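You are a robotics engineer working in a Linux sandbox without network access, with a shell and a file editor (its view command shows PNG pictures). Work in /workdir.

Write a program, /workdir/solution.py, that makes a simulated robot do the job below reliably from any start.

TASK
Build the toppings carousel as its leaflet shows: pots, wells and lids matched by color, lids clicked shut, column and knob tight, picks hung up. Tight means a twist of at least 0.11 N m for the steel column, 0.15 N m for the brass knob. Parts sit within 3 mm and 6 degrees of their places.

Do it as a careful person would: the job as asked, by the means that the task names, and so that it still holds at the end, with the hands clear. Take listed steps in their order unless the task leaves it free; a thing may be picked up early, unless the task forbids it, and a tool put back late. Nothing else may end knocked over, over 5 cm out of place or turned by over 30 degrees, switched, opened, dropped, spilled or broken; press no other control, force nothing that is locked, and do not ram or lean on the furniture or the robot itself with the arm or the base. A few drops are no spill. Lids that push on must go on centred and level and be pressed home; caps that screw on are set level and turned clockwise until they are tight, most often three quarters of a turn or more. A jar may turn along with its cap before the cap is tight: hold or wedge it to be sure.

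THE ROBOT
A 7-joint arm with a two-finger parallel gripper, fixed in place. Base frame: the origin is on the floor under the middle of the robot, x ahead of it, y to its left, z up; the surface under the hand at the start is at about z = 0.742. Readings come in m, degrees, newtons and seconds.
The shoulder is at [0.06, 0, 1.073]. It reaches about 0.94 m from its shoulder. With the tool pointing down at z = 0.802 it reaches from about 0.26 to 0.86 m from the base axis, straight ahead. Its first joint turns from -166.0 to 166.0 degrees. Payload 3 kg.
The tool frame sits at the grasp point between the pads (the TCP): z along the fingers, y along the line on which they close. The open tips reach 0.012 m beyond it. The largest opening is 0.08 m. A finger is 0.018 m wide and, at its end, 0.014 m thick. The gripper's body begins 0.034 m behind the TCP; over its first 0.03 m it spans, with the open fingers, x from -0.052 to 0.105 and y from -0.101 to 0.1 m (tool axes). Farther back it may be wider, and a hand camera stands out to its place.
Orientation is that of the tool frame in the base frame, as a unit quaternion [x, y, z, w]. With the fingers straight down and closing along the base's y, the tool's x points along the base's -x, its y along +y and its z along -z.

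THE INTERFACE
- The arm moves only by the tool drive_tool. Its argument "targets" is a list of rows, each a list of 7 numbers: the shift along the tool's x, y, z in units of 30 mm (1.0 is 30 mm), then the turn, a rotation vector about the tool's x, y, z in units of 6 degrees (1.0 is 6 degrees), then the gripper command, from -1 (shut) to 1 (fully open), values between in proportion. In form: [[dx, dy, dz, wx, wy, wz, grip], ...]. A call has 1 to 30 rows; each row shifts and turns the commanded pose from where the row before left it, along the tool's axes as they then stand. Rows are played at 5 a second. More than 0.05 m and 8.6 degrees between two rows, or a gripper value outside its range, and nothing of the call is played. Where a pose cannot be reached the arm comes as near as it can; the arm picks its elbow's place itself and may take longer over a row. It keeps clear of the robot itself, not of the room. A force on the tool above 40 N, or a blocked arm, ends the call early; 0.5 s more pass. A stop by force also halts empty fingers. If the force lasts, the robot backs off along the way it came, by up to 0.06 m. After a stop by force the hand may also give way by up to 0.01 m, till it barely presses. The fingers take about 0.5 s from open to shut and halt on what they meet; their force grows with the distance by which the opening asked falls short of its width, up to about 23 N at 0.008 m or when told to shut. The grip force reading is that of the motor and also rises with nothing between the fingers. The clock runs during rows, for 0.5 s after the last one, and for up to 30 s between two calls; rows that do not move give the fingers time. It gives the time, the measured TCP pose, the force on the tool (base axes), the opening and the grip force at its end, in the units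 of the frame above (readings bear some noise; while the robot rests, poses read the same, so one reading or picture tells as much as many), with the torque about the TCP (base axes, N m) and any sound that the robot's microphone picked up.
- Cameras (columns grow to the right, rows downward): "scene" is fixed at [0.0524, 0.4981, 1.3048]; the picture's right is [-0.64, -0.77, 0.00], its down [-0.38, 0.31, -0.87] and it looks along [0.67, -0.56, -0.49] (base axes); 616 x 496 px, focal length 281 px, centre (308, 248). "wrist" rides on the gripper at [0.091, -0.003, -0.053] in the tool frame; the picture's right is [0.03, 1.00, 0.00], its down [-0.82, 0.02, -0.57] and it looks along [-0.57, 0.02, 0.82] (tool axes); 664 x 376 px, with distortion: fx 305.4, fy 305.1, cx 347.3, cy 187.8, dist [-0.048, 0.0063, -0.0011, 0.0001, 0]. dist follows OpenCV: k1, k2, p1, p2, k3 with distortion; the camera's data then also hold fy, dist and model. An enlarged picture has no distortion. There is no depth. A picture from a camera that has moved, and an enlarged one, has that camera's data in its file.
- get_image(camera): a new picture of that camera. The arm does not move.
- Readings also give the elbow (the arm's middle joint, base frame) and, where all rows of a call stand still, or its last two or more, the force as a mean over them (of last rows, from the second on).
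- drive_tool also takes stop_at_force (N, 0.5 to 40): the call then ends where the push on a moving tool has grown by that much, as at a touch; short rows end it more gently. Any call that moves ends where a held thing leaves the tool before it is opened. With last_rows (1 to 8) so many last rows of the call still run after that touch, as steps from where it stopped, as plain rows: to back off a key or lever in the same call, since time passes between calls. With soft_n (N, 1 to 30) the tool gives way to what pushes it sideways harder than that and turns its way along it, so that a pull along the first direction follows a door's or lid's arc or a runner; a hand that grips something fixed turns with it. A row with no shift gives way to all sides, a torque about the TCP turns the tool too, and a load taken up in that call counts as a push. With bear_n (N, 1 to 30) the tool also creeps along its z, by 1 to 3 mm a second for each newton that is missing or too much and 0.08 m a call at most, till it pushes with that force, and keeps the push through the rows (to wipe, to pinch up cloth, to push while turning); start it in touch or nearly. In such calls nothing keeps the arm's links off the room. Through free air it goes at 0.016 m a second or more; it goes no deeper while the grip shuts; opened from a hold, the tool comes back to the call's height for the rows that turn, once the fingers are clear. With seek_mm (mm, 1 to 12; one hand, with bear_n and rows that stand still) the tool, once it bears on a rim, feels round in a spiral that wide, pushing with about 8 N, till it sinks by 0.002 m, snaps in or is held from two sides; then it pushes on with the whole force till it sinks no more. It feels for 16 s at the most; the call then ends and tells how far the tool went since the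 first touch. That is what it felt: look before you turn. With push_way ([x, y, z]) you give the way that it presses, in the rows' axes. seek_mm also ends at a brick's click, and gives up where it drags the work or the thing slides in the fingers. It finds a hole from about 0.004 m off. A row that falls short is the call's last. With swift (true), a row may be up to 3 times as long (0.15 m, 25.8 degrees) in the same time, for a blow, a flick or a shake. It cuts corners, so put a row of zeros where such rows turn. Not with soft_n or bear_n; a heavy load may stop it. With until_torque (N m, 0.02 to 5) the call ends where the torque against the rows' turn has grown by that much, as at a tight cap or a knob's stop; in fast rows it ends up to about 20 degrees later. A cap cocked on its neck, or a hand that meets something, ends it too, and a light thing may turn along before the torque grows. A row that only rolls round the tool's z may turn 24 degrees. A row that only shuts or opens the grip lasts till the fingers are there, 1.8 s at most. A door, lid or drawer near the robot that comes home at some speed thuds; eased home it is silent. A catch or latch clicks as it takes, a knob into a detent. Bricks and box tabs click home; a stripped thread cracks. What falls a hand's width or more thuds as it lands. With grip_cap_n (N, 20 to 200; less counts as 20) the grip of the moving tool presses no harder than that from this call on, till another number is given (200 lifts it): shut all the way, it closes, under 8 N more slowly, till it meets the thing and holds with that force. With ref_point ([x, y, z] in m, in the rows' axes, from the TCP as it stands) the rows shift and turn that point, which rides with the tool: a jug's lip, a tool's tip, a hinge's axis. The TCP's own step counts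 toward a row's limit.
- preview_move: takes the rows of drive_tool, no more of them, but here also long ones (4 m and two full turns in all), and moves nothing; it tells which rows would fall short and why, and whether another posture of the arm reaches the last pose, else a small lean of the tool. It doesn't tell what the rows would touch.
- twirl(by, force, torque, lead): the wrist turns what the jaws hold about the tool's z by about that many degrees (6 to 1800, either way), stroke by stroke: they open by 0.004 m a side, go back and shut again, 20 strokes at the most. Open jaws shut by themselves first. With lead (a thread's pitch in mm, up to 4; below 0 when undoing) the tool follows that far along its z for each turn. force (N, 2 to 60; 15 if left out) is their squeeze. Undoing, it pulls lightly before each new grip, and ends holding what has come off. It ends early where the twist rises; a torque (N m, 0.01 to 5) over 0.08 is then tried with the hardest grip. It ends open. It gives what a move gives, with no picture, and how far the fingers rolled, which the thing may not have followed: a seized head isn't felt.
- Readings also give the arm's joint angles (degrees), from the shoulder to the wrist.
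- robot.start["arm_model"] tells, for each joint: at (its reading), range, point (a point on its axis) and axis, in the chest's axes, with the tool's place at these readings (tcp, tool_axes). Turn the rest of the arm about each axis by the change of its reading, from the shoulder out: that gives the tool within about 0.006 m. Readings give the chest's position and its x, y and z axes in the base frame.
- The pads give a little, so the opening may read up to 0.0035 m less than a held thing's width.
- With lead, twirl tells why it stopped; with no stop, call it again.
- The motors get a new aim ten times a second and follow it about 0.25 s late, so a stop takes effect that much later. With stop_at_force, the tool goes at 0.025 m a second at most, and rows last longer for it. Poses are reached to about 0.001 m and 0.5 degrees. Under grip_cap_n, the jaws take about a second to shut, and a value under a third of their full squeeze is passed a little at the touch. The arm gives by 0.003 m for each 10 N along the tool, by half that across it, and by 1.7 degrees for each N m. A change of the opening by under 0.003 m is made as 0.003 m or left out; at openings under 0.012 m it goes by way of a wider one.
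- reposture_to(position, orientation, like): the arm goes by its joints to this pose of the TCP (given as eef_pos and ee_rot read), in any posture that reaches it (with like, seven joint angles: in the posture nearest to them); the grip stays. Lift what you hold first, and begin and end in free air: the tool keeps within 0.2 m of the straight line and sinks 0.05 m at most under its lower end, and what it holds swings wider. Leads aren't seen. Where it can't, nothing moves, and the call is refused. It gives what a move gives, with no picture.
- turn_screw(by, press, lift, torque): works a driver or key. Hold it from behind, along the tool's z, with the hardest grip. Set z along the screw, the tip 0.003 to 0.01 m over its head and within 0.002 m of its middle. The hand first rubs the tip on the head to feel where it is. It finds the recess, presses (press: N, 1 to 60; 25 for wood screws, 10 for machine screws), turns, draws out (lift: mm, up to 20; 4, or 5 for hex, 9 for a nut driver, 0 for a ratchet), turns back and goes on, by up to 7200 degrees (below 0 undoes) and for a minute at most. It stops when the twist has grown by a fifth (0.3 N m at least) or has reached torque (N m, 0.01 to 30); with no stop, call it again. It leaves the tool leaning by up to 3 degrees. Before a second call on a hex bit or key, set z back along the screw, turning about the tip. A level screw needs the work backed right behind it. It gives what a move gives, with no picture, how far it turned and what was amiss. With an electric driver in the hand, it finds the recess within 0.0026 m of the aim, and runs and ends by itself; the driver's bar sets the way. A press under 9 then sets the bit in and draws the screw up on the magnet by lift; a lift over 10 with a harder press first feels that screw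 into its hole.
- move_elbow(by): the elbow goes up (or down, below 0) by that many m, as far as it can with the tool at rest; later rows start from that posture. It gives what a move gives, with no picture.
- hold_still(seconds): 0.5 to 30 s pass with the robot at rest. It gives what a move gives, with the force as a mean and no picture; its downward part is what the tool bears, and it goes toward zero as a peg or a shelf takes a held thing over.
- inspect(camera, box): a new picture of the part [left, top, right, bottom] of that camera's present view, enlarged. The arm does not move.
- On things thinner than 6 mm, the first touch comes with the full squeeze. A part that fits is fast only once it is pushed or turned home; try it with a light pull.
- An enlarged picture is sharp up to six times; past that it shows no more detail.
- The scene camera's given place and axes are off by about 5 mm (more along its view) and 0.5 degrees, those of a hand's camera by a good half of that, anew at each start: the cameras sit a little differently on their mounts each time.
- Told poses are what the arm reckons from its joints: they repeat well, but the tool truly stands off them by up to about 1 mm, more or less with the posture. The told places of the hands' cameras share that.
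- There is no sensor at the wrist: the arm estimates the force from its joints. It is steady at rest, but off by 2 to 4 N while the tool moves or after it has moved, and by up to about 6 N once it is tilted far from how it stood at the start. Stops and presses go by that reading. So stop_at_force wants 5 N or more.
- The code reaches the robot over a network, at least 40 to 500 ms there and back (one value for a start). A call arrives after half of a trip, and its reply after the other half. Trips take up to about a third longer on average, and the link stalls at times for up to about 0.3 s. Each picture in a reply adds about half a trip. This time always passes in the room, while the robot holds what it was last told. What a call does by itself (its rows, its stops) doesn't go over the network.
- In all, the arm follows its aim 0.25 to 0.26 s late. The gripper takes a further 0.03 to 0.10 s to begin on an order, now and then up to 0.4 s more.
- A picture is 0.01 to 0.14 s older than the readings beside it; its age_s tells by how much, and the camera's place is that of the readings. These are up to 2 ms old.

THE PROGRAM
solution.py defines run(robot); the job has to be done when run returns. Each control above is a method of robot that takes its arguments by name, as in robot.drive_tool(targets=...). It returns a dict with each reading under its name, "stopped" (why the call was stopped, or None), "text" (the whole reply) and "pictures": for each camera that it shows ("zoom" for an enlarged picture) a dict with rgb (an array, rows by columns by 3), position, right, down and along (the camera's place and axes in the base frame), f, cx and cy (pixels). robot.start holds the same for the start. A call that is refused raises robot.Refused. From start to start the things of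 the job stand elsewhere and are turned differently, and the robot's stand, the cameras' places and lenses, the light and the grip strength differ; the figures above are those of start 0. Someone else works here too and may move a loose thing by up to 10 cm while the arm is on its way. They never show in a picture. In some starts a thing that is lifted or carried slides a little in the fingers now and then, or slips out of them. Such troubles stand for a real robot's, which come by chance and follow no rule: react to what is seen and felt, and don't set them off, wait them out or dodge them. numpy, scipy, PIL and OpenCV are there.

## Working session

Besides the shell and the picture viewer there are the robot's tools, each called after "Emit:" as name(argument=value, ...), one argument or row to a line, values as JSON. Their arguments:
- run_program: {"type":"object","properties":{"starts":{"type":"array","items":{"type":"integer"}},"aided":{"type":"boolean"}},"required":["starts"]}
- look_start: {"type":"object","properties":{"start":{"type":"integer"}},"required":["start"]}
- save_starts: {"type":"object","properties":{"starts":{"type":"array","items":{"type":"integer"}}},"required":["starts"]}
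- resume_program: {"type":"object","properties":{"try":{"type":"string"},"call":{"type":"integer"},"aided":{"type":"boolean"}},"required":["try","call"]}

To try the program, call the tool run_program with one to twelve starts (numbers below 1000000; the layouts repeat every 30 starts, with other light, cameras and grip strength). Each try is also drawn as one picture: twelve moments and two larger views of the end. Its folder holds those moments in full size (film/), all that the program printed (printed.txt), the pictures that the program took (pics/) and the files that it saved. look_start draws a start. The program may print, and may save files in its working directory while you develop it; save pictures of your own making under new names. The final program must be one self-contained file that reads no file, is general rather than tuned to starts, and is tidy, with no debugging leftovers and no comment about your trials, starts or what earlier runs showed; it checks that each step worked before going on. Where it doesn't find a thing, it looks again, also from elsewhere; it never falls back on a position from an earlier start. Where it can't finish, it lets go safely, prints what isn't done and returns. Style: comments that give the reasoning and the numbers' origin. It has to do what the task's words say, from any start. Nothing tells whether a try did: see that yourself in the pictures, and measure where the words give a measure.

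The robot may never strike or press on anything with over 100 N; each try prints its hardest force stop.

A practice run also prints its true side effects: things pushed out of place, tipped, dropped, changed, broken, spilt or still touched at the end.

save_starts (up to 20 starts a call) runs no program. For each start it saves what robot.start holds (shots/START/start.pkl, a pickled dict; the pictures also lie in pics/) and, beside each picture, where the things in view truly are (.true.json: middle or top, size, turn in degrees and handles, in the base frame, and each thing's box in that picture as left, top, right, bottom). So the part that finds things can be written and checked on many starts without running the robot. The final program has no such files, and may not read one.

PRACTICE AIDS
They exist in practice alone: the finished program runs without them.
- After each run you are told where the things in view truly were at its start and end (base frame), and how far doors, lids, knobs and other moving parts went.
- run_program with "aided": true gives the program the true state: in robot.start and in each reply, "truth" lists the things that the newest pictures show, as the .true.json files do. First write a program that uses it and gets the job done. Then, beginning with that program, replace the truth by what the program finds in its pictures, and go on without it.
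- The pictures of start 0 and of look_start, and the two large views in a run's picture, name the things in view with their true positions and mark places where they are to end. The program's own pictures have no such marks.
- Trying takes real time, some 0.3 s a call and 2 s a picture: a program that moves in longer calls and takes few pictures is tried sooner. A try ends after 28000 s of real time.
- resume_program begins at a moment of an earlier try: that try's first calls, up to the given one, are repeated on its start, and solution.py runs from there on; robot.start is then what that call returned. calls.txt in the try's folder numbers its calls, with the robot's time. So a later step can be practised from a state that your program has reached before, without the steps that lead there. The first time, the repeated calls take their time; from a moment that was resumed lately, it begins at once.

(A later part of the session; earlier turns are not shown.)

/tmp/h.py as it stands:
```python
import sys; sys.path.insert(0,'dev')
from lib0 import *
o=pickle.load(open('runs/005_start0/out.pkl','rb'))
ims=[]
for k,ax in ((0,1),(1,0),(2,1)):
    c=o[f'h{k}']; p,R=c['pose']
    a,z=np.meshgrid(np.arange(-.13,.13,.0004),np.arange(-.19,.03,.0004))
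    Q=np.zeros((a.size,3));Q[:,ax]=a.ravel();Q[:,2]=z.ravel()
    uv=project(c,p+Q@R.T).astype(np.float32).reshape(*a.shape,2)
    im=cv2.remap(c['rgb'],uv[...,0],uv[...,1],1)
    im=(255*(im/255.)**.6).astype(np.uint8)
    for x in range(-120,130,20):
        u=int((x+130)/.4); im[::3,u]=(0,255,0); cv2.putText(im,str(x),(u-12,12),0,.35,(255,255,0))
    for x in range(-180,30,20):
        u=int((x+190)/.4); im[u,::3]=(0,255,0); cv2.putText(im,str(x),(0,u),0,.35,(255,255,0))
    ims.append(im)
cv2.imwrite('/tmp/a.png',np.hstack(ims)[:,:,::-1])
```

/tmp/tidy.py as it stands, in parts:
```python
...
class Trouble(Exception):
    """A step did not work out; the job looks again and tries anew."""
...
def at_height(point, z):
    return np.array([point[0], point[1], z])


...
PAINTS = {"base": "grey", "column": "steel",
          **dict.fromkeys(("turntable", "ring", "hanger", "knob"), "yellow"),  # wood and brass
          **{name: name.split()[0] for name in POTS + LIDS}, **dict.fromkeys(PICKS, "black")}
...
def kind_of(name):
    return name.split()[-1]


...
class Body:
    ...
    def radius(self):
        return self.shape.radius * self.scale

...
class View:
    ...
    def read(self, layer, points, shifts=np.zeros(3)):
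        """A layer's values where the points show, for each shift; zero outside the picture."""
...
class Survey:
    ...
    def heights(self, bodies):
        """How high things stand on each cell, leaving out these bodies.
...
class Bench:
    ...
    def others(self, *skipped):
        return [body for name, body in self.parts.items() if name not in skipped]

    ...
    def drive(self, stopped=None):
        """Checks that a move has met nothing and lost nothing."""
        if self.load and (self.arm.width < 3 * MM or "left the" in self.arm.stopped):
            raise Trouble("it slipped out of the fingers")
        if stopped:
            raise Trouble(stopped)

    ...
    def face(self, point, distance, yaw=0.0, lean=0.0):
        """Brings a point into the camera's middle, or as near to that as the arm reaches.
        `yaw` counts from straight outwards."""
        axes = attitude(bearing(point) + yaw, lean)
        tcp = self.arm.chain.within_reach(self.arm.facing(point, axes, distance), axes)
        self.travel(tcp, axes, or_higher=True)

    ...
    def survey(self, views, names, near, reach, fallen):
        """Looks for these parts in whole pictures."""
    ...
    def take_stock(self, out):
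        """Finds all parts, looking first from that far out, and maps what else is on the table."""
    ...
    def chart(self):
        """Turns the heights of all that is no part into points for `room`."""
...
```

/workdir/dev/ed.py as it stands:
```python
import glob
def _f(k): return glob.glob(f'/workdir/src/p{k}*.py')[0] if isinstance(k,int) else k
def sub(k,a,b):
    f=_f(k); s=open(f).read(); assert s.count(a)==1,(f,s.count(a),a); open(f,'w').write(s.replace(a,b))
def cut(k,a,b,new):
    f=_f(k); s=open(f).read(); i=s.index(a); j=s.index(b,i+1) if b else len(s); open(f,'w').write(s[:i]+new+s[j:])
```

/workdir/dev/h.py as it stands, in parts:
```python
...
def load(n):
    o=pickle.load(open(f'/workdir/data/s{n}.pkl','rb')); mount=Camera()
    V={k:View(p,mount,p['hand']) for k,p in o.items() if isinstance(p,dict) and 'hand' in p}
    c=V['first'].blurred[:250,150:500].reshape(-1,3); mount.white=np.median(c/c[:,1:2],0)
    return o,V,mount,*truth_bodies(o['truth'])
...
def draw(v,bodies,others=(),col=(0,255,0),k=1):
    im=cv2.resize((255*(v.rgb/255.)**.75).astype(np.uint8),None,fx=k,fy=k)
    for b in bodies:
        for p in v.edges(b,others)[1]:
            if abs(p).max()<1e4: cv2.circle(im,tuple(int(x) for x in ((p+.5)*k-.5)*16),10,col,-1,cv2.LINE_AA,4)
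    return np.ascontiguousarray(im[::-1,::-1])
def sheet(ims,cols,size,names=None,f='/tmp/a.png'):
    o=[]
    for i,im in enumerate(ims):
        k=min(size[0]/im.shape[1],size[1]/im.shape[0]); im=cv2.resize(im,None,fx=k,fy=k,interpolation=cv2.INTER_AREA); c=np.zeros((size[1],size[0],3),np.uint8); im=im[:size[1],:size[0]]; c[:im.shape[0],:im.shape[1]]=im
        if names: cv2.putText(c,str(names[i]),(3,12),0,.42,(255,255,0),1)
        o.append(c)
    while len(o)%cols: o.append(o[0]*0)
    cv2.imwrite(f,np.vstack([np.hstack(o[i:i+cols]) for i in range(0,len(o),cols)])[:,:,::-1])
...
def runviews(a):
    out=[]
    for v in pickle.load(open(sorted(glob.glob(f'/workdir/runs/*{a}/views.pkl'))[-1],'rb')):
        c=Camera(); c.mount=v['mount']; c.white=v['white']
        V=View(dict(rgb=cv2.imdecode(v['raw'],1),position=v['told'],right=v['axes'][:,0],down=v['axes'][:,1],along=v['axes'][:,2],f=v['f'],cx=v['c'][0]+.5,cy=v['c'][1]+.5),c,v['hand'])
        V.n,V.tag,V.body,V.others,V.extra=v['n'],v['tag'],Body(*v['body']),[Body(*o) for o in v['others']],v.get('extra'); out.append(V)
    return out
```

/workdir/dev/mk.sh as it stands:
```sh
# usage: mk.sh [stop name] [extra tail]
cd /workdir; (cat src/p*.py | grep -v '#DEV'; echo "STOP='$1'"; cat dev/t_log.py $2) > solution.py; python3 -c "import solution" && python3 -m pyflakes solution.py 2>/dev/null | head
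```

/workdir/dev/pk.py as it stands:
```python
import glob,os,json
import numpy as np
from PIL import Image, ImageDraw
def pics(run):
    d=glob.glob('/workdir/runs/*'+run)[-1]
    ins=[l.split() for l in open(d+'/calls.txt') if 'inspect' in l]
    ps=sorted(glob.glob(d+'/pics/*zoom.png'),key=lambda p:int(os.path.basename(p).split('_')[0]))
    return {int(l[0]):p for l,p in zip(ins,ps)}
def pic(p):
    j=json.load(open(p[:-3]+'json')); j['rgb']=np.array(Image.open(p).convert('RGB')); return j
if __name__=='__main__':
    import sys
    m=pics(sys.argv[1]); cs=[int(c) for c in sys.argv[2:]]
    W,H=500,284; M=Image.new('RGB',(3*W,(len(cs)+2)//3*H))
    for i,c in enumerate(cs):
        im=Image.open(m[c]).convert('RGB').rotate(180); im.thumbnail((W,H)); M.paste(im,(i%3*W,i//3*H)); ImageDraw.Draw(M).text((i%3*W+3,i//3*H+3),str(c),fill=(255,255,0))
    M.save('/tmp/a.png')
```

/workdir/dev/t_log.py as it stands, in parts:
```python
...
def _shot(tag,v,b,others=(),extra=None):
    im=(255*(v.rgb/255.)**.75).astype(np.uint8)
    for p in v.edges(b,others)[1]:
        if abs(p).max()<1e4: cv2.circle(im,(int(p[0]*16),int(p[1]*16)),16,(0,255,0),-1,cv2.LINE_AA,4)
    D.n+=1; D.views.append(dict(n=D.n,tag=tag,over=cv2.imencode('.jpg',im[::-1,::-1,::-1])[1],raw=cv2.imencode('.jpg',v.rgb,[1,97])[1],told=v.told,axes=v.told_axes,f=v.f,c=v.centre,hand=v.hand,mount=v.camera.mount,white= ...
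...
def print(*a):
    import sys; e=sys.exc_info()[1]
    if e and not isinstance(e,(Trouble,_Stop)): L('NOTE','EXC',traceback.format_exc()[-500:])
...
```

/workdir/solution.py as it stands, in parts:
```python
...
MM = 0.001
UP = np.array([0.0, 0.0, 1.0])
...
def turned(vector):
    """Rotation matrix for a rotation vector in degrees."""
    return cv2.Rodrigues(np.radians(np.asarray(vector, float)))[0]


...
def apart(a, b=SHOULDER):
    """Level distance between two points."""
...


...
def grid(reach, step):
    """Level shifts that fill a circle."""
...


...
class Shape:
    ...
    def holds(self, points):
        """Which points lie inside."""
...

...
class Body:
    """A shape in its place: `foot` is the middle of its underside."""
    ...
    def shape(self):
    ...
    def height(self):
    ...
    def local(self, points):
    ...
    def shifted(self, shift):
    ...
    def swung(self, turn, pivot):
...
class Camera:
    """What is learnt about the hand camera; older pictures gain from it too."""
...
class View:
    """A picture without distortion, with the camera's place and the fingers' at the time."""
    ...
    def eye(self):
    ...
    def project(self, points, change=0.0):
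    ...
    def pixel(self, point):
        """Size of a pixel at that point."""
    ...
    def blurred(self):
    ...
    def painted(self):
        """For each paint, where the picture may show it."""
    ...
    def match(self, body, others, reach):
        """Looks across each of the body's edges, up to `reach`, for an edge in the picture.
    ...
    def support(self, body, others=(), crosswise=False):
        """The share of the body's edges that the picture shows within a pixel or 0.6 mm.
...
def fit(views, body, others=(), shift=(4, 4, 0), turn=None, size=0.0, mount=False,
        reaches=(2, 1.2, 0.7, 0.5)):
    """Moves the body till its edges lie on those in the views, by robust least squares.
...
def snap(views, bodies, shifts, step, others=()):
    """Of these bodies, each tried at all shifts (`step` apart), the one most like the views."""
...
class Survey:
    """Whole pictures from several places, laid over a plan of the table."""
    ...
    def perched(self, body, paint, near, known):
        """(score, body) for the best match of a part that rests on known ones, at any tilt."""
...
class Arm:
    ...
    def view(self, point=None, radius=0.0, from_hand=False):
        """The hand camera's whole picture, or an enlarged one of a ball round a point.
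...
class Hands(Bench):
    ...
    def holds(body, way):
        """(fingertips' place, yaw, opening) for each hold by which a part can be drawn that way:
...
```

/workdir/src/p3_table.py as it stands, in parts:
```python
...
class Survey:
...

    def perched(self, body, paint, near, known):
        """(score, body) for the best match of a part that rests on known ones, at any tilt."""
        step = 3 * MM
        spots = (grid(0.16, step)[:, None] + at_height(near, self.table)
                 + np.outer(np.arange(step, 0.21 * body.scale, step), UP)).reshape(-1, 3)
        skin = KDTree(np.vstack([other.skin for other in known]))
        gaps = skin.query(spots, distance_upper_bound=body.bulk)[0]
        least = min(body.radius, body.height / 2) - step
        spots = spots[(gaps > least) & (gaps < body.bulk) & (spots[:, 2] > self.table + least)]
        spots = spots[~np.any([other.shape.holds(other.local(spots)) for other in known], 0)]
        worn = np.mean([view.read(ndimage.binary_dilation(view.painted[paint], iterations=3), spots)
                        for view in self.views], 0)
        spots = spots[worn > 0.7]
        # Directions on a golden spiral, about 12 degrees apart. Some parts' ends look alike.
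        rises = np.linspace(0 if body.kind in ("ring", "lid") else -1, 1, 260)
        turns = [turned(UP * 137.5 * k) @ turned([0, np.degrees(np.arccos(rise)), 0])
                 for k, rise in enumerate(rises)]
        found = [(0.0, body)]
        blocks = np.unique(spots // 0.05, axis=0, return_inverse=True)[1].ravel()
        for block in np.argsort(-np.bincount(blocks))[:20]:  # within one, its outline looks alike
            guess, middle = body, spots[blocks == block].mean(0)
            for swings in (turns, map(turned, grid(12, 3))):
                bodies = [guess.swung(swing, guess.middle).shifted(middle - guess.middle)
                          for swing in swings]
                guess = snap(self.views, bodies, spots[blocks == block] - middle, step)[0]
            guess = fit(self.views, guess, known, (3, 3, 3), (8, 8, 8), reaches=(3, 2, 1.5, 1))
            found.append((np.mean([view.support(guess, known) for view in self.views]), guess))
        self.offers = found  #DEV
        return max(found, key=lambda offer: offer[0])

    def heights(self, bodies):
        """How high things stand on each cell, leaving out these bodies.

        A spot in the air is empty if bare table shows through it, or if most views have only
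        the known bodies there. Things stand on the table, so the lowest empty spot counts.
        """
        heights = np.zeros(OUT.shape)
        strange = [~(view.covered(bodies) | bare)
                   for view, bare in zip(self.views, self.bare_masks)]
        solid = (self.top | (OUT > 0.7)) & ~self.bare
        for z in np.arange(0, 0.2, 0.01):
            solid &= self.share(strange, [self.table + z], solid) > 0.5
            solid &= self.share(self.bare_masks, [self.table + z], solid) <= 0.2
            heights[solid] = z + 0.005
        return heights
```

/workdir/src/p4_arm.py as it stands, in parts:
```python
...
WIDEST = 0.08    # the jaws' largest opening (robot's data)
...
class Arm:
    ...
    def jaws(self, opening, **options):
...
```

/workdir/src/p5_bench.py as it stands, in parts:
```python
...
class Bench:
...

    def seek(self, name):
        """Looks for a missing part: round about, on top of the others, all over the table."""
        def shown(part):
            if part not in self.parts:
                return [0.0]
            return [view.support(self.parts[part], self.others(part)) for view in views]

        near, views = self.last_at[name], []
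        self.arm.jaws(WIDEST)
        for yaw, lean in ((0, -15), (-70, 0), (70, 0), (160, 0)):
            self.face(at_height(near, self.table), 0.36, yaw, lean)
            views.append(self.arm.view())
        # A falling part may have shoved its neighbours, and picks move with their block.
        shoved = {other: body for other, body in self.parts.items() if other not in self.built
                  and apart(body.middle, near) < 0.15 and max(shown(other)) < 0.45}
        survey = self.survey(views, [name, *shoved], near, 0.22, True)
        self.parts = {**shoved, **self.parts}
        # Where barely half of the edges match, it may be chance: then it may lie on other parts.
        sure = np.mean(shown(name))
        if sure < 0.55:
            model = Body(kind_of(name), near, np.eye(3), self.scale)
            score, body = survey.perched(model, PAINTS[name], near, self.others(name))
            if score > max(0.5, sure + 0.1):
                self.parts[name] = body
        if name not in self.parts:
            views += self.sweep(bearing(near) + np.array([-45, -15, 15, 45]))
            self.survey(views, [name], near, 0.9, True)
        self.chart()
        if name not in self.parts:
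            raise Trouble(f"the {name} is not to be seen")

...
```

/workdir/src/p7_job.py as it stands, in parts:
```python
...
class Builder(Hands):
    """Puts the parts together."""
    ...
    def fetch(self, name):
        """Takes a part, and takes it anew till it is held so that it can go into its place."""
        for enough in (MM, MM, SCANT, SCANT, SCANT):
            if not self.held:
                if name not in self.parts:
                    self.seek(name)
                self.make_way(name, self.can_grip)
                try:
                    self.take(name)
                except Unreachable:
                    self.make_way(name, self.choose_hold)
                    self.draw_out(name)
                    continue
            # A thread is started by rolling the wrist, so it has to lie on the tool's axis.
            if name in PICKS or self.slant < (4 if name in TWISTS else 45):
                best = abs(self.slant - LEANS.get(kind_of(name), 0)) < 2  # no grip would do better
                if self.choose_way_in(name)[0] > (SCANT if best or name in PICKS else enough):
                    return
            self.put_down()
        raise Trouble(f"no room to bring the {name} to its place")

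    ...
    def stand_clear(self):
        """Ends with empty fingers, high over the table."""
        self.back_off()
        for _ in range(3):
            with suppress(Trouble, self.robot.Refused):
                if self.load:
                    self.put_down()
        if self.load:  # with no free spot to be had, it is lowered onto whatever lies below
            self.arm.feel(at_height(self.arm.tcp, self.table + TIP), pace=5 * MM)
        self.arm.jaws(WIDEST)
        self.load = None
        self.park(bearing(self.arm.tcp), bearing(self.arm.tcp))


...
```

View /tmp/a.png

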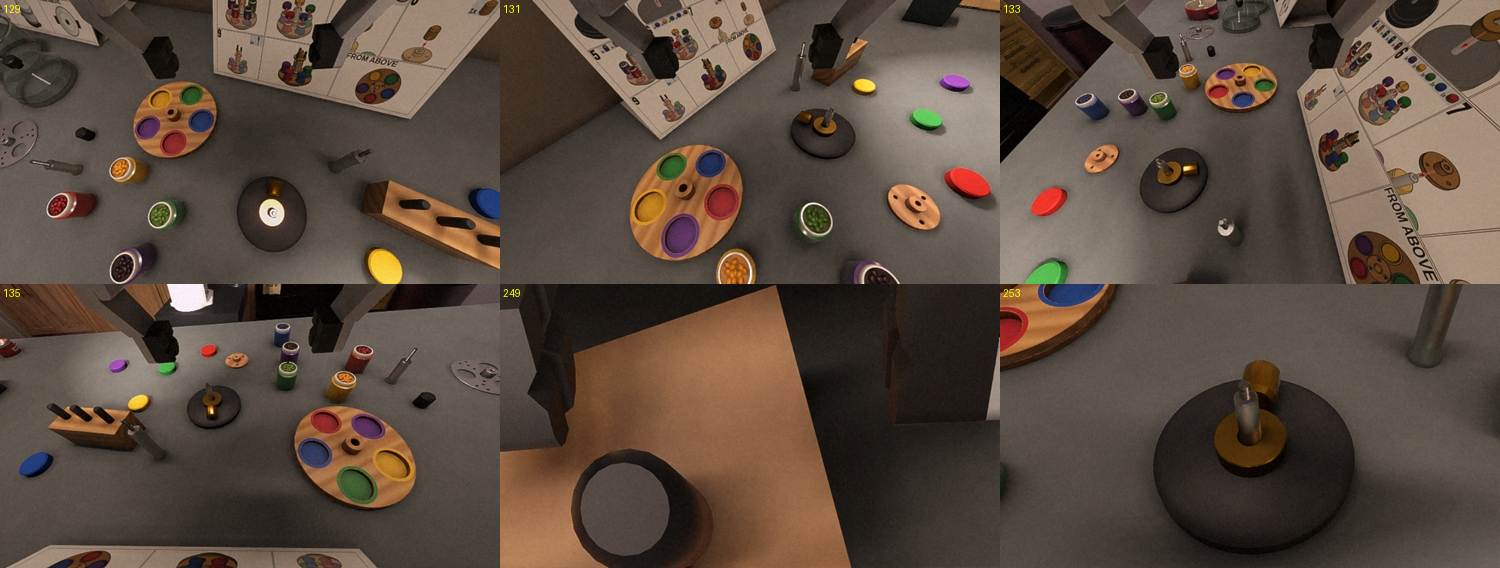

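```bash
cd /workdir && cat > /tmp/t.py <<'E'
import sys,time; sys.path[:0]=['/workdir','/workdir/dev']
from solution import *
from pk import *
np.set_printoptions(precision=3,suppress=True)
m=pics('066_start63011'); cam=Camera()
import pickle,glob
st=pickle.load(open(sorted(glob.glob('shots/*/start.pkl'))[0],'rb'))
L=st['pictures']['wrist']; A=Rotation.from_quat(st['ee_rot']).as_matrix()
la=A.T@(np.array(L['position'])-st['eef_pos']); lx=A.T@np.c_[L['right'],L['down'],L['along']]
def V(c):
    p=pic(m[c]); ax=np.c_[p['right'],p['down'],p['along']]@lx.T
    return View(p,cam,(np.array(p['position'])-ax@la,ax,0.08))
views=[V(c) for c in (3,5,7,9)]
colours = np.vstack([view.blurred[60:250:4, 150:500:4].reshape(-1, 3) for view in views]); tints = colours / colours[:, 1:2]
for reach in (1, 0.2, 0.1, 0.05): cam.white = np.median(tints[abs(tints - cam.white).max(1) < reach], 0)
close=[V(c) for c in (11,13,15,18,20,22)]
base=Body('base',np.array([.632,.227,.744]),np.eye(3),1.02)
for _ in range(3): base=fit(close,base,shift=(8,8,8),size=.05,mount=True,reaches=(6,4,2.5,1.2))
print(base.foot,base.scale,cam.mount); T,S=base.foot[2],base.scale
B=lambda k,x,y,z=0:Body(k,np.array([x,y,T+z*S]),np.eye(3),S)
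known=[base,B('ring',*base.foot[:2],.016),B('turntable',.718,.482),B('hanger',.466,.255),B('column',.752,.149),B('pot',.555,.382),B('pot',.585,.49),B('pot',.476,.391)]
if __name__=='__main__':
  for cs in ((129,131,133,135),(159,161,163,165),(256,258,260,262)):
    vs=[V(c) for c in cs]
    for v in vs:
        r=v.told_axes[:,2]; print('centre',v.told+r*(T-v.told[2])/r[2])
    v=vs[0]; r=v.told_axes[:,2]; near=v.told+r*(T-v.told[2])/r[2]
    sv=Survey(vs,T)
    for n in (near,base.foot):
        t=time.time(); s,b=sv.perched(Body('knob',n,np.eye(3),S),'yellow',n,known); print(n,round(s,2),b.middle,b.tilt,b.axis,[round(v.support(b,known),2) for v in vs],time.time()-t)
E
python3 /tmp/t.py
```

```text
[0.631 0.228 0.744] 1.0173391139190529 [-0.002 -0.005 -0.    -0.339  0.222 -0.346]
centre [0.742 0.333 0.744]
centre [0.742 0.334 0.744]
centre [0.741 0.334 0.744]
centre [0.656 0.295 0.744]
[0.742 0.333 0.744] 0.35 [0.75  0.434 0.772] 119.31535005130908 [-0.746 -0.451 -0.49 ] [0.45, 0.51, 0.37, 0.05] 18.916526556015015
[0.631 0.228 0.744] 0.35 [0.666 0.234 0.768] 6.779705642493483 [-0.064  0.099  0.993] [0.19, 0.36, 0.41, 0.43] 11.257576942443848
centre [0.741 0.334 0.744]
centre [0.742 0.334 0.744]
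centre [0.742 0.333 0.744]
centre [0.659 0.296 0.744]
[0.741 0.334 0.744] 0.38 [0.667 0.236 0.771] 13.689801296295332 [0.119 0.204 0.972] [0.42, 0.37, 0.18, 0.56] 20.059319972991943
[0.631 0.228 0.744] 0.36 [0.667 0.236 0.772] 8.79969003745771 [0.033 0.149 0.988] [0.35, 0.35, 0.21, 0.51] 11.114157915115356
centre [0.704 0.085 0.744]
centre [0.706 0.085 0.744]
centre [0.705 0.085 0.744]
centre [0.702 0.083 0.744]
[0.704 0.085 0.744] 0.33 [0.669 0.238 0.771] 18.30787227714759 [-0.314  0.001  0.949] [0.49, 0.25, 0.42, 0.16] 4.782084703445435
[0.631 0.228 0.744] 0.38 [0.668 0.237 0.773] 11.880170712211669 [-0.206 -0.009  0.979] [0.49, 0.34, 0.39, 0.29] 14.711484670639038
```

```bash
cd /workdir && ls dev; grep -l base64 dev/*; cat $(grep -l base64 dev/* | tail -1) | head -40
```

```text
bias.py
cl.sh
ed.py
endm.py
err.py
h.py
he0.npy
lg.sh
lib0.py
lids.py
lint.py
m1.py
m2.py
m3.py
map.py
meas.py
mk.sh
mont.py
nat.py
pk.py
plan.py
s.sh
sh.py
sum.py
t_drop.py
t_fall.py
t_far.py
t_flip.py
t_hand.py
t_ident.py
t_knob.py
t_log.py
t_mc.py
t_mcshow.py
t_off.py
t_perch.py
t_res.py
t_seek.py
t_slid.py
t_survey.py
tm.py
two.sh
```

```bash
cd /workdir && cat dev/t_res.py; echo ------; cat dev/t_drop.py; echo -----; cat dev/t_perch.py | head -30
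```

```text
def _resume(b,run,k):
    S=pickle.load(open(f'/workdir/runs/{run}/state{k}.pkl','rb'))
    for q in('table','scale','heights','top','clutter','built','slots','last_at'): setattr(b,q,S[q])
    b.parts={n:Body(*v) for n,v in S['parts'].items()}; b.arm.camera.mount=S['mount']; b.arm.camera.white=S['white']
    b.chart()
_ai=Arm.__init__
def _arm_init(s,robot):
    now=robot.start; robot.start=pickle.load(open(f'/workdir/runs/{RUN}/state1.pkl','rb'))['start']; _ai(s,robot); s.note(now)
Arm.__init__=_arm_init
_mount=Builder.mount
def _skip(s,name):
    if name in s.built: return
    if name in SABOTAGE: SABOTAGE.pop(name)(s,name)
    _mount(s,name)
Builder.mount=_skip
Builder.take_stock=lambda s,**k:_resume(s,RUN,STATE)
def _drop(dx,dy,dz=0):
    def f(b,name):
        b.take(name); b.arm.move(b.arm.tcp+[0,0,dz]); b.arm.move(b.arm.tcp+[dx,dy,0]); b.arm.jaws(.04); b.arm.jaws(0); L('NOTE','DROP'); b.drive()
    return f
------

_rng=np.random.default_rng()
_DROPS=list(_rng.permutation(['ring','ring','turntable','column',_rng.choice(POTS),'knob','knob','knob',_rng.choice(PICKS)])[:2])
_lu=Builder.line_up
def _line(s,name):
    if name not in _DROPS: return _lu(s,name)
    _DROPS.remove(name); _,yaw,_=s.choose_way_in(name)
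    p=s.route(*s.carrying(s.home(name).up(SEATS[kind_of(name)].mouth+45),yaw),False)
    k=min(int(2+_rng.exponential(4)),27); R=s.robot
    class X:
        def drive_tool(_,targets):
            j=min(k,len(targets)-1); t=targets[:j+3]
            for r in t[j:]: r[6]=min(2*(s.arm.width+.012)/WIDEST-1,1)
            return dict(R.drive_tool(targets=t),stopped='x')
    s.arm.robot=X(); s.arm.follow(p,.03); s.arm.robot=R; s.arm.opening=s.arm.width
    L('NOTE','DROP%d'%(1000*apart(s.arm.tcp,s.parts['base'].foot))); s.arm.move(s.arm.chain.within_reach(s.arm.tcp+UP*.05,s.arm.axes)); s.arm.jaws(0); s.drive()
Builder.line_up=_line
-----
exec(open('/workdir/dev/h.py').read())
ims=[]
for a in sys.argv[1:]:
    run,n,*nm=a.split(':'); V=[v for v in runviews(run) if int(n)<=v.n<int(n)+4]; name,near,table=V[0].extra
    known=V[0].others
    if nm: name=nm[0]
    S=Survey(V,table); t=time.time()
    s,b=S.perched(Body(kind_of(name),UP*table,np.eye(3),known[0].scale),PAINTS[name],near,known)
    print(a,name,'%.0fs'%(time.time()-t),'%.2f'%s,b.middle*1000,'tilt %.0f'%b.tilt,np.array(sorted(o[0] for o in S.offers)[::-1][:6]),len(S.offers),np.array([v.support(b,known) for v in V]))
    for v in V:
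        im=draw(v,[b],known,k=2); u,w=(np.array(im.shape[1::-1])-2*v.project(b.middle)).astype(int); ims.append(im[max(w-110,0):w+110,max(u-150,0):u+150])
sheet(ims,4,(300,220))
```

```bash
cd /workdir && cat > /tmp/t2.py <<'E'
__name__='x'
exec(open('/tmp/t.py').read())
class R: start=st
b=Builder(R); b.arm.camera=cam; b.table,b.scale=T,S; b.parts={'base':base}
vs=views+[V(c) for c in range(25,40,2)]
sv=b.survey(vs,[n for n in PAINTS if n!='base'],base.foot,.62,False)
b.top,b.heights=sv.top,sv.heights(b.others()); b.chart(); print(len(b.parts),len(PAINTS))
b.parts['ring']=known[1]; b.parts['column']=known[4]; b.parts['hanger']=replace(b.parts['hanger'],foot=known[3].foot)
b.parts.pop('knob'); b.last_at['knob']=np.array([.742,.333,.8]); b.built=['base','ring']
pickle.dump(dict(parts={n:(o.kind,o.foot,o.axes,o.scale) for n,o in b.parts.items()},mount=cam.mount,white=cam.white,start=pickle.load(open('shots/63011/start.pkl','rb')),**{k:getattr(b,k) for k in('table','scale','heights','top','clutter','built','slots','last_at')}),open('runs/066_start63011/state1.pkl','wb'))
E
echo ok
```

```text
ok
```

Emit:
save_starts(
  starts=[63011],
)

```text
shots/63011: start.pkl, pics/000_scene.true.json, pics/000_wrist.true.json
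```

```bash
cd /workdir && python3 /tmp/t2.py && cat > /tmp/tail.py <<'E'
RUN='066_start63011'; STATE=1; SABOTAGE={}
E
cat dev/t_res.py >> /tmp/tail.py; cat >> /tmp/tail.py <<'E'
def _b(s):
    s.take_stock(); s.arm.jaws(WIDEST); p=np.array([.667,.236,.771])
    for yaw, lean in ((0, -15), (-70, 0), (70, 0), (160, 0)):
        s.face(p, 0.26, yaw, lean)
        for rad in (0.05,0.08,0.12):
            _shot('c',s.arm.view(p,rad),s.parts['base'],s.others(),('knob',p,s.table))
    raise _Stop
Builder.build=_b
E
bash dev/mk.sh "" /tmp/tail.py; cat dev/h.py | head -30
```

```text
[0.631 0.228 0.744] 1.0173391139190529 [-0.002 -0.005 -0.    -0.339  0.222 -0.346]
19 19
"""offline harness"""
import glob,pickle,time,sys
for f in sorted(glob.glob('/workdir/src/p*.py')): exec(compile(open(f).read(),f,'exec'))
np.set_printoptions(precision=2,suppress=True,linewidth=170)
KIND={'carousel base':'base','brass ring':'ring','bamboo turntable':'turntable','pick hanger':'hanger','fruit pick':'pick','steel column':'column','brass knob':'knob'}
def truth_bodies(T):
    tt=[t for t in T if t['name']=='bamboo turntable'][0]; s=tt['size'][0]/.18
    out={};B=[t for t in T if t['name']=='carousel base'][0]; zs=[]
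    for t in T:
        n=t['name']; k=KIND.get(n); name=k
        if n.endswith('topping pot'): k='pot'; name=n.split()[0]+' pot'
        if n.endswith('pot lid'): k='lid'; name=n.split()[0]+' lid'
        if not k: continue
        if k=='column' and max(t['size'])<.095: continue
        if k=='pick': name='pick %d'%sum(q.startswith('pick') for q in out)
        ax=turned(UP*(t['yaw']-90)); out[name]=Body(k,np.array(t['centre'])-UP*SHAPES[k].height*s/2,ax,s)
        if k!='pick': zs.append(out[name].foot[2])
    return out,s,np.median(zs)
def load(n):
    o=pickle.load(open(f'/workdir/data/s{n}.pkl','rb')); mount=Camera()
    V={k:View(p,mount,p['hand']) for k,p in o.items() if isinstance(p,dict) and 'hand' in p}
    c=V['first'].blurred[:250,150:500].reshape(-1,3); mount.white=np.median(c/c[:,1:2],0)
    return o,V,mount,*truth_bodies(o['truth'])
ALL=[int(f[-6:-4]) for f in sorted(glob.glob('/workdir/data/s*.pkl'))]
def draw(v,bodies,others=(),col=(0,255,0),k=1):
    im=cv2.resize((255*(v.rgb/255.)**.75).astype(np.uint8),None,fx=k,fy=k)
    for b in bodies:
        for p in v.edges(b,others)[1]:
            if abs(p).max()<1e4: cv2.circle(im,tuple(int(x) for x in ((p+.5)*k-.5)*16),10,col,-1,cv2.LINE_AA,4)
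    return np.ascontiguousarray(im[::-1,::-1])
```

Emit:
resume_program(
  try="066_start63011",
  call=126,
)

```text
start 63011: the program ran to its end; ended at 269 s after 22 calls; force stops 0; side effects: none; picture: runs/068_start63011/film.png
truly, at the start (base frame, m): carousel base middle [0.632, 0.227, 0.78], turned -88.0 degrees; brass ring middle [0.581, -0.054, 0.75], turned 152.0 degrees; bamboo turntable middle [0.718, 0.482, 0.76], turned -59.0 degrees; pick hanger middle [0.508, 0.226, 0.752], turned -1.0 degrees; red topping pot middle [0.493, 0.547, 0.769], turned -91.0 degrees; blue topping pot middle [0.379, 0.374, 0.769], turned 104.0 degrees; green topping pot middle [0.555, 0.382, 0.769], turned -77.0 degrees; yellow topping pot middle [0.585, 0.49, 0.769], turned -61.0 degrees; purple topping pot middle [0.476, 0.391, 0.769], turned 114.0 degrees; fruit pick middle [0.719, 0.07, 0.793], turned -56.0 degrees; fruit pick middle [0.718, 0.025, 0.793], turned -29.0 degrees; fruit pick middle [0.716, -0.021, 0.793], turned 108.0 degrees; steel column middle [0.735, 0.223, 0.8], turned 75.0 degrees; brass knob middle [0.763, 0.314, 0.756], turned -173.0 degrees; red pot lid middle [0.425, 0.167, 0.751], turned 63.0 degrees; blue pot lid middle [0.791, -0.08, 0.751], turned -167.0 degrees
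truly, at the end (base frame, m): carousel base middle [0.632, 0.227, 0.78], turned -88.0 degrees; brass ring middle [0.632, 0.228, 0.766], turned 167.0 degrees; bamboo turntable middle [0.718, 0.482, 0.76], turned -59.0 degrees; pick hanger middle [0.466, 0.255, 0.752], turned -16.0 degrees; red topping pot middle [0.493, 0.547, 0.769], turned -91.0 degrees; blue topping pot middle [0.379, 0.374, 0.769], turned 104.0 degrees; green topping pot middle [0.555, 0.382, 0.769], turned -77.0 degrees; yellow topping pot middle [0.585, 0.49, 0.769], turned -61.0 degrees; purple topping pot middle [0.476, 0.391, 0.769], turned 114.0 degrees; fruit pick middle [0.719, 0.07, 0.793], turned -56.0 degrees; fruit pick middle [0.718, 0.025, 0.793], turned -29.0 degrees; fruit pick middle [0.716, -0.021, 0.793], turned 108.0 degrees; steel column middle [0.752, 0.149, 0.8], turned 81.0 degrees; brass knob middle [0.667, 0.236, 0.772], turned 102.0 degrees; red pot lid middle [0.425, 0.167, 0.751], turned 63.0 degrees; blue pot lid middle [0.791, -0.08, 0.751], turned -167.0 degrees
 268 >>> Not done: turntable, column, red pot, blue pot, green pot, yellow pot, purple pot
```

```bash
cd /workdir && cp old/v9/solution.py solution.py && python3 - <<'E'
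exec(open('/workdir/dev/ed.py').read())
s=open('src/p3_table.py').read()
a=s.index('    def perched(self'); b=s.index('    def heights(self')
s=s[:a]+s[b:]
s+='''

def perched(views, body, paint, spots, known):
    """(score, body) for the best match of a part that rests on known ones at any tilt, with its
    middle at one of these spots."""
    skin = KDTree(np.vstack([other.skin for other in known]))
    gaps = skin.query(spots, distance_upper_bound=body.bulk)[0]
    spots = spots[(gaps > min(body.radius, body.height / 2) - SPOT) & (gaps < body.bulk)]
    spots = spots[~np.any([other.shape.holds(other.local(spots)) for other in known], 0)]
    worn = np.mean([view.read(ndimage.binary_dilation(view.painted[paint], iterations=3), spots)
                    for view in views], 0)
    spots = spots[worn > 0.7]
    # Directions on a golden spiral, about 12 degrees apart. Some parts' ends look alike.
    rises = np.linspace(0 if body.kind in ("ring", "lid") else -1, 1, 260)
    turns = [turned(UP * 137.5 * k) @ turned([0, np.degrees(np.arccos(rise)), 0])
             for k, rise in enumerate(rises)]
    found = [(0.0, body)]
    blocks = np.unique(spots // 0.05, axis=0, return_inverse=True)[1].ravel()
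    for block in np.argsort(-np.bincount(blocks))[:20]:  # within one, its outline looks alike
        guess, middle = body, spots[blocks == block].mean(0)
        for swings in (turns, map(turned, grid(12, 3))):
            bodies = [guess.swung(swing, guess.middle).shifted(middle - guess.middle)
                      for swing in swings]
            guess = snap(views, bodies, spots[blocks == block] - middle, SPOT)[0]
        guess = fit(views, guess, known, (3, 3, 3), (8, 8, 8), reaches=(3, 2, 1.5, 1))
        found.append((np.mean([view.support(guess, known) for view in views]), guess))
    return max(found, key=lambda offer: offer[0])
'''
s=s.replace('SPOT','step').replace('def perched(views, body, paint, spots, known):','def perched(views, body, paint, spots, step, known):').replace('middle at one of these spots.','middle at one of these spots (`step` apart).')
open('src/p3_table.py','w').write(s)
E
cat > /tmp/t3.py <<'E'
exec(open('/workdir/dev/h.py').read())
A=runviews('068_start63011'); ims=[]
for k in range(3):
  V=A[k::3]; name,p,table=V[0].extra; known=V[0].others
  for step in (2*MM,1.5*MM):
    spots=(grid(.012,step)[:,None]+p+np.outer(np.arange(-.01,.01,step),UP)).reshape(-1,3); t=time.time()
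    s,b=perched(V,Body('knob',p,np.eye(3),known[0].scale),'yellow',spots,step,known)
    print(k,step,'%.0fs %.2f'%(time.time()-t,s),b.middle*1000,b.axis,np.array([v.support(b,known) for v in V]),V[0].pixel(p)*1000)
  if k<2:
   for v in V:
        im=draw(v,[b],known,k=1+k); u,w=(np.array(im.shape[1::-1])-(1+k)*v.project(b.middle)).astype(int); ims.append(im[max(w-110,0):w+110,max(u-150,0):u+150])
sheet(ims,4,(300,220))
E
python3 /tmp/t3.py
```

```text
0 0.002 1s 0.77 [666.24 236.36 770.8 ] [-0.97 -0.23  0.06] [0.76 0.83 0.64 0.85] 0.2679814581829432
0 0.0015 2s 0.75 [666.26 236.36 770.79] [-0.97 -0.23  0.06] [0.75 0.81 0.64 0.8 ] 0.2679814581829432
1 0.002 1s 0.48 [667.84 236.57 770.04] [ 0.96  0.21 -0.15] [0.5  0.46 0.29 0.66] 0.4340047746243741
1 0.0015 2s 0.65 [666.22 236.32 770.59] [-0.97 -0.23  0.06] [0.68 0.7  0.49 0.73] 0.4340047746243741
2 0.002 1s 0.38 [667.55 236.6  770.44] [ 1.    0.05 -0.07] [0.33 0.37 0.31 0.51] 0.6594475393201422
2 0.0015 2s 0.59 [666.09 236.3  770.49] [-0.97 -0.23  0.08] [0.51 0.59 0.46 0.8 ] 0.6594475393201422
```

View /tmp/a.png

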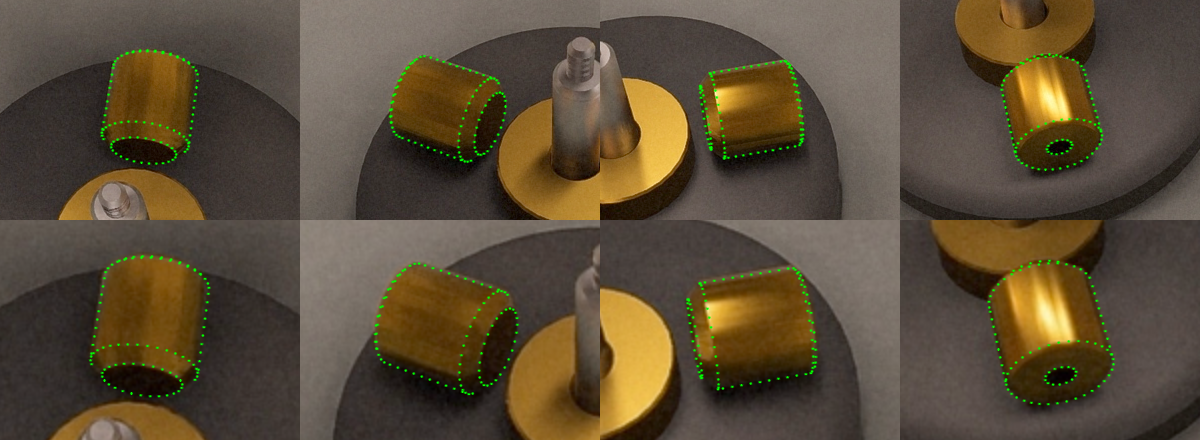

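```bash
cd /workdir && python3 - <<'E'
exec(open('/workdir/dev/ed.py').read())
sub(3,'''def perched(views, body, paint, spots, step, known):
    """(score, body) for the best match of a part that rests on known ones at any tilt, with its
    middle at one of these spots (`step` apart)."""
    skin =''','''def perched(views, body, paint, known, reach, rise, step):
    """(score, body), best first, for the matches of a part that rests on known ones at any tilt.
    It is tried up to `reach` beside the given body and `rise` over it, in places `step` apart."""
    spots = grid(reach, step)[:, None] + np.outer(np.arange(0, rise, step), UP)
    spots = spots.reshape(-1, 3) + body.middle
    skin =''')
sub(3,'''    rises = np.linspace(0 if body.kind in ("ring", "lid") else -1, 1, 260)
    turns = [turned(UP * 137.5 * k) @ turned([0, np.degrees(np.arccos(rise)), 0])
             for k, rise in enumerate(rises)]
''','''    tilts = np.degrees(np.arccos(np.linspace(0 if body.kind in ("ring", "lid") else -1, 1, 260)))
    turns = [turned(UP * 137.5 * k) @ turned([0, tilt, 0]) @ body.axes.T
             for k, tilt in enumerate(tilts)]
''')
sub(3,'''        found.append((np.mean([view.support(guess, known) for view in views]), guess))
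    return max(found, key=lambda offer: offer[0])
''','''        found.append((np.mean([view.support(guess, known) for view in views]), guess))
    return sorted(found, key=lambda offer: -offer[0])
''')
sub(5,'''    def seek(self, name):
''','''    def look_round(self, point, distance, radius=None):
        """Pictures of a point from four sides: whole ones, or enlarged to that radius."""
        views = []
        for yaw, lean in ((0, -15), (-70, 0), (70, 0), (160, 0)):
            self.face(point, distance, yaw, lean)
            views.append(self.arm.view(point, radius) if radius else self.arm.view())
        return views

    def seek_on_top(self, name, views, near, least):
        """Looks for a part on top of the others. More than `least` of its edges have to match;
        a small or dark part shows only half as many from afar, so faint matches get a closer look."""
        paint, others = PAINTS[name], self.others(name)
        low = Body(kind_of(name), near, np.eye(3), self.scale)
        low = low.shifted(UP * (self.table + min(low.radius, low.height / 2) - low.middle[2]))
        for score, body in perched(views, low, paint, others, 0.16, 0.21, 3 * MM)[:3]:
            if least / 2 < score <= least:
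                close = self.look_round(body.middle, 0.26, body.bulk + 0.03)
                score, body = perched(close, body.shifted(-UP * 0.01), paint, others,
                                      0.012, 0.02, 1.5 * MM)[0]
            if score > least:
                self.parts[name] = body
                return

    def seek(self, name):
''')
sub(5,'''        near, views = self.last_at[name], []
        self.arm.jaws(WIDEST)
        for yaw, lean in ((0, -15), (-70, 0), (70, 0), (160, 0)):
            self.face(at_height(near, self.table), 0.36, yaw, lean)
            views.append(self.arm.view())
''','''        self.arm.jaws(WIDEST)
        near = at_height(self.last_at[name], self.table)
        views = self.look_round(near, 0.36)
''')
sub(5,'''        survey = self.survey(views, [name, *shoved], near, 0.22, True)
''','''        self.survey(views, [name, *shoved], near, 0.22, True)
''')
sub(5,'''            model = Body(kind_of(name), near, np.eye(3), self.scale)
            score, body = survey.perched(model, PAINTS[name], near, self.others(name))
            if score > max(0.5, sure + 0.1):
                self.parts[name] = body
''','''            self.seek_on_top(name, views, near, max(0.5, sure + 0.1))
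''')
sub(5,'''        if name not in self.parts:
            raise Trouble(f"the {name} is not to be seen")
''','''        if name not in self.parts:  # the next search starts elsewhere, at what could best hide it
            self.last_at[name] = max(
                self.others(), key=lambda body: body.radius * (apart(body.foot, near) > 0.05)).foot
            raise Trouble(f"the {name} is not to be seen")
''')
E
cat src/p*.py | grep -v '#DEV' > /tmp/v10.py; python3 dev/lint.py /tmp/v10.py
cat > /tmp/tail.py <<'E'
RUN='066_start63011'; STATE=1; SABOTAGE={'turntable':lambda s,n:s.drive('slip')}
E
cat dev/t_res.py >> /tmp/tail.py; bash dev/mk.sh turntable /tmp/tail.py
```

```text
unused globals ['run']
unread attrs set()
long [1270]
```

Emit:
resume_program(
  try="066_start63011",
  call=126,
)

```text
start 63011: the program ran to its end; ended at 472 s after 102 calls; force stops 0; side effects: none; picture: runs/069_start63011/film.png
truly, at the start (base frame, m): carousel base middle [0.632, 0.227, 0.78], turned -88.0 degrees; brass ring middle [0.581, -0.054, 0.75], turned 152.0 degrees; bamboo turntable middle [0.718, 0.482, 0.76], turned -59.0 degrees; pick hanger middle [0.508, 0.226, 0.752], turned -1.0 degrees; red topping pot middle [0.493, 0.547, 0.769], turned -91.0 degrees; blue topping pot middle [0.379, 0.374, 0.769], turned 104.0 degrees; green topping pot middle [0.555, 0.382, 0.769], turned -77.0 degrees; yellow topping pot middle [0.585, 0.49, 0.769], turned -61.0 degrees; purple topping pot middle [0.476, 0.391, 0.769], turned 114.0 degrees; fruit pick middle [0.719, 0.07, 0.793], turned -56.0 degrees; fruit pick middle [0.718, 0.025, 0.793], turned -29.0 degrees; fruit pick middle [0.716, -0.021, 0.793], turned 108.0 degrees; steel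 column middle [0.735, 0.223, 0.8], turned 75.0 degrees; brass knob middle [0.763, 0.314, 0.756], turned -173.0 degrees; red pot lid middle [0.425, 0.167, 0.751], turned 63.0 degrees; blue pot lid middle [0.791, -0.08, 0.751], turned -167.0 degrees
truly, at the end (base frame, m): carousel base middle [0.632, 0.227, 0.78], turned -88.0 degrees; bamboo turntable middle [0.631, 0.226, 0.788], turned -96.0 degrees; pick hanger middle [0.466, 0.255, 0.752], turned -16.0 degrees; red topping pot middle [0.493, 0.547, 0.769], turned -91.0 degrees; blue topping pot middle [0.379, 0.374, 0.769], turned 104.0 degrees; green topping pot middle [0.555, 0.382, 0.769], turned -77.0 degrees; yellow topping pot middle [0.585, 0.49, 0.769], turned -61.0 degrees; purple topping pot middle [0.476, 0.391, 0.769], turned 114.0 degrees; fruit pick middle [0.719, 0.07, 0.793], turned -56.0 degrees; fruit pick middle [0.718, 0.025, 0.793], turned -29.0 degrees; fruit pick middle [0.716, -0.021, 0.793], turned 108.0 degrees; steel column middle [0.752, 0.149, 0.8], turned 81.0 degrees; brass knob middle [0.626, -0.146, 0.756], turned 29.0 degrees; red pot lid middle [0.425, 0.167, 0.751], turned 63.0 degrees; blue pot lid middle [0.791, -0.08, 0.751], turned -167.0 degrees; green pot lid middle [0.506, 0.069, 0.751], turned 15.0 degrees
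 472 >>> Not done: column, red pot, blue pot, green pot, yellow pot, purple pot, red lid,
```

```bash
cd /workdir && d=$(ls -d runs/*63011 | tail -1); sed 's/  */ /g; s/\[ /[/g' $d/log.txt | grep -v '^ *[0-9]* grasp' | cut -c1-130 | head -60
```

```text
 0 >>> Mishap: slip.
 0 j [-2. 12.1 22.9 125.5 -6.9 43.3 3.6] [578.6 194.5 936.9] 
 240 sight base #1 sup 0.79 moved [0.4 0.5] d260 
 259 SURVEY knob not found true None #2 #3 #4 #5
 334 sight knob #6 sup 0.84 moved [1.5 1.1] d139 
 339 sight knob #7 sup 0.87 moved [-1.1 -0.3] d119 
 345 NOTE L16
 346 take knob #8 sup 0.84 [12.7 -0.3 -0.2] ax -102.9 sc 1.001
 346 NOTE put-knob90
 356 load knob #9 sup 0.72 [12.7 -0.3 -0.2] ax -102.9 
 373 sight turntable #10 sup 0.95 moved [-1.6 -3.4] d145 
 378 sight turntable #11 sup 0.92 moved [0.1 -0. ] d123 
 383 NOTE L12
 385 take turntable #12 sup 0.86 [3.9 -0.6 28.5] ax -11.9 sc 1.004
 385 way 11.6 (54, 0)
 385 way 11.6 (54, 0)
 388 c60 [687.3 354. 873.5] w0.0 F [-0.8 -0.9 -0.6] stopped in row 10: the held thing left the tool; the commanded pose is 
 388 >>> Mishap: it slipped out of the fingers.
 388 j [10.2 41.6 21.2 93.5 -8.9 38.7 -38.4] [687.3 354. 873.5] 
 396 sight base #13 sup 0.81 moved [-0. -0.1] d260 
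 416 SURVEY turntable [697.5 385.3 759.7] tilt 0 true None #14 #15 #16 #17
 423 sight turntable #18 sup 0.94 moved [1.2 -0.2] d157 
 426 sight turntable #19 sup 0.90 moved [-0. 0.1] d128 
 433 take turntable #20 sup 0.86 [-0.6 -0.6 27.1] ax 0.1 sc 1.004
 433 way 11.6 (156, 0)
 433 way 11.6 (156, 0)
 437 load turntable #21 sup 0.34 [-0.6 -0.6 27.1] ax 0.1 
 440 load turntable #22 sup 0.33 [-0.6 -0.6 27.1] ax 0.1 
 442 load turntable #23 sup 0.36 [-0.6 -0.6 27.1] ax 0.1 
 450 c91 8 [632.6 227. 800.6] w26.6 F [0.8 -1. 2.2] touch 
 452 c92 8 [632.5 227. 800.6] w26.6 F [0.8 -1.4 2.4] touch 
 452 missing 1.3 off [-0.8 0.1]
 458 sight base #24 sup 0.65 moved [-0.2 -0.4] d267 
 458 sight turntable #25 sup 0.95 moved [-1. -0.1] d261 
 458 DONE turntable call 97 j [-9 32 33 97 -20 56 -124]
 458 >>> Stopped: .
 458 j [-9.9 32.6 33.5 97.6 -20.8 56.3 -124.7] [691.9 213.6 944.9] 
 472 c102 reposture_to [628.5 192. 1093.5] w79.8 F [-0.2 -1. 0.2] 
 472 >>> Not done: column, red pot, blue pot, green pot, yellow pot, purple pot, red lid, blue lid, green lid, yellow lid, purple 
 472 j [13.4 8.1 5.6 104.8 -0.8 67.1 0.6] [628.5 192. 1093.5] 
```

```bash
cd /workdir && python3 - <<'E'
exec(open('/workdir/dev/ed.py').read())
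sub(5,'''        """Looks for a part on top of the others. More than `least` of its edges have to match;
        a small or dark part shows only half as many from afar, so faint matches get a closer look."""
''','''        """Looks for a part on top of the others, up to the carousel's height. More than `least`
        of its edges have to match. From afar a small or dark part shows only half as many, so
        faint matches get a closer look."""
''')
E
cat src/p*.py | grep -v '#DEV' > solution.py && python3 dev/lint.py solution.py && python3 -c "import solution" && mkdir -p old/v10 && cp -r src solution.py old/v10/; grep -n -i -E 'open\(|pickle|debug|trial|earlier run|start [0-9]' solution.py; python3 -c "print([n%30 for n in (75024,76015,77006,78027,79018,80021,81009,82012,83003,84007,85016,86018)])"
```

```text
unused globals ['run']
unread attrs set()
long []
[24, 25, 26, 27, 28, 11, 9, 22, 23, 7, 26, 8]
```

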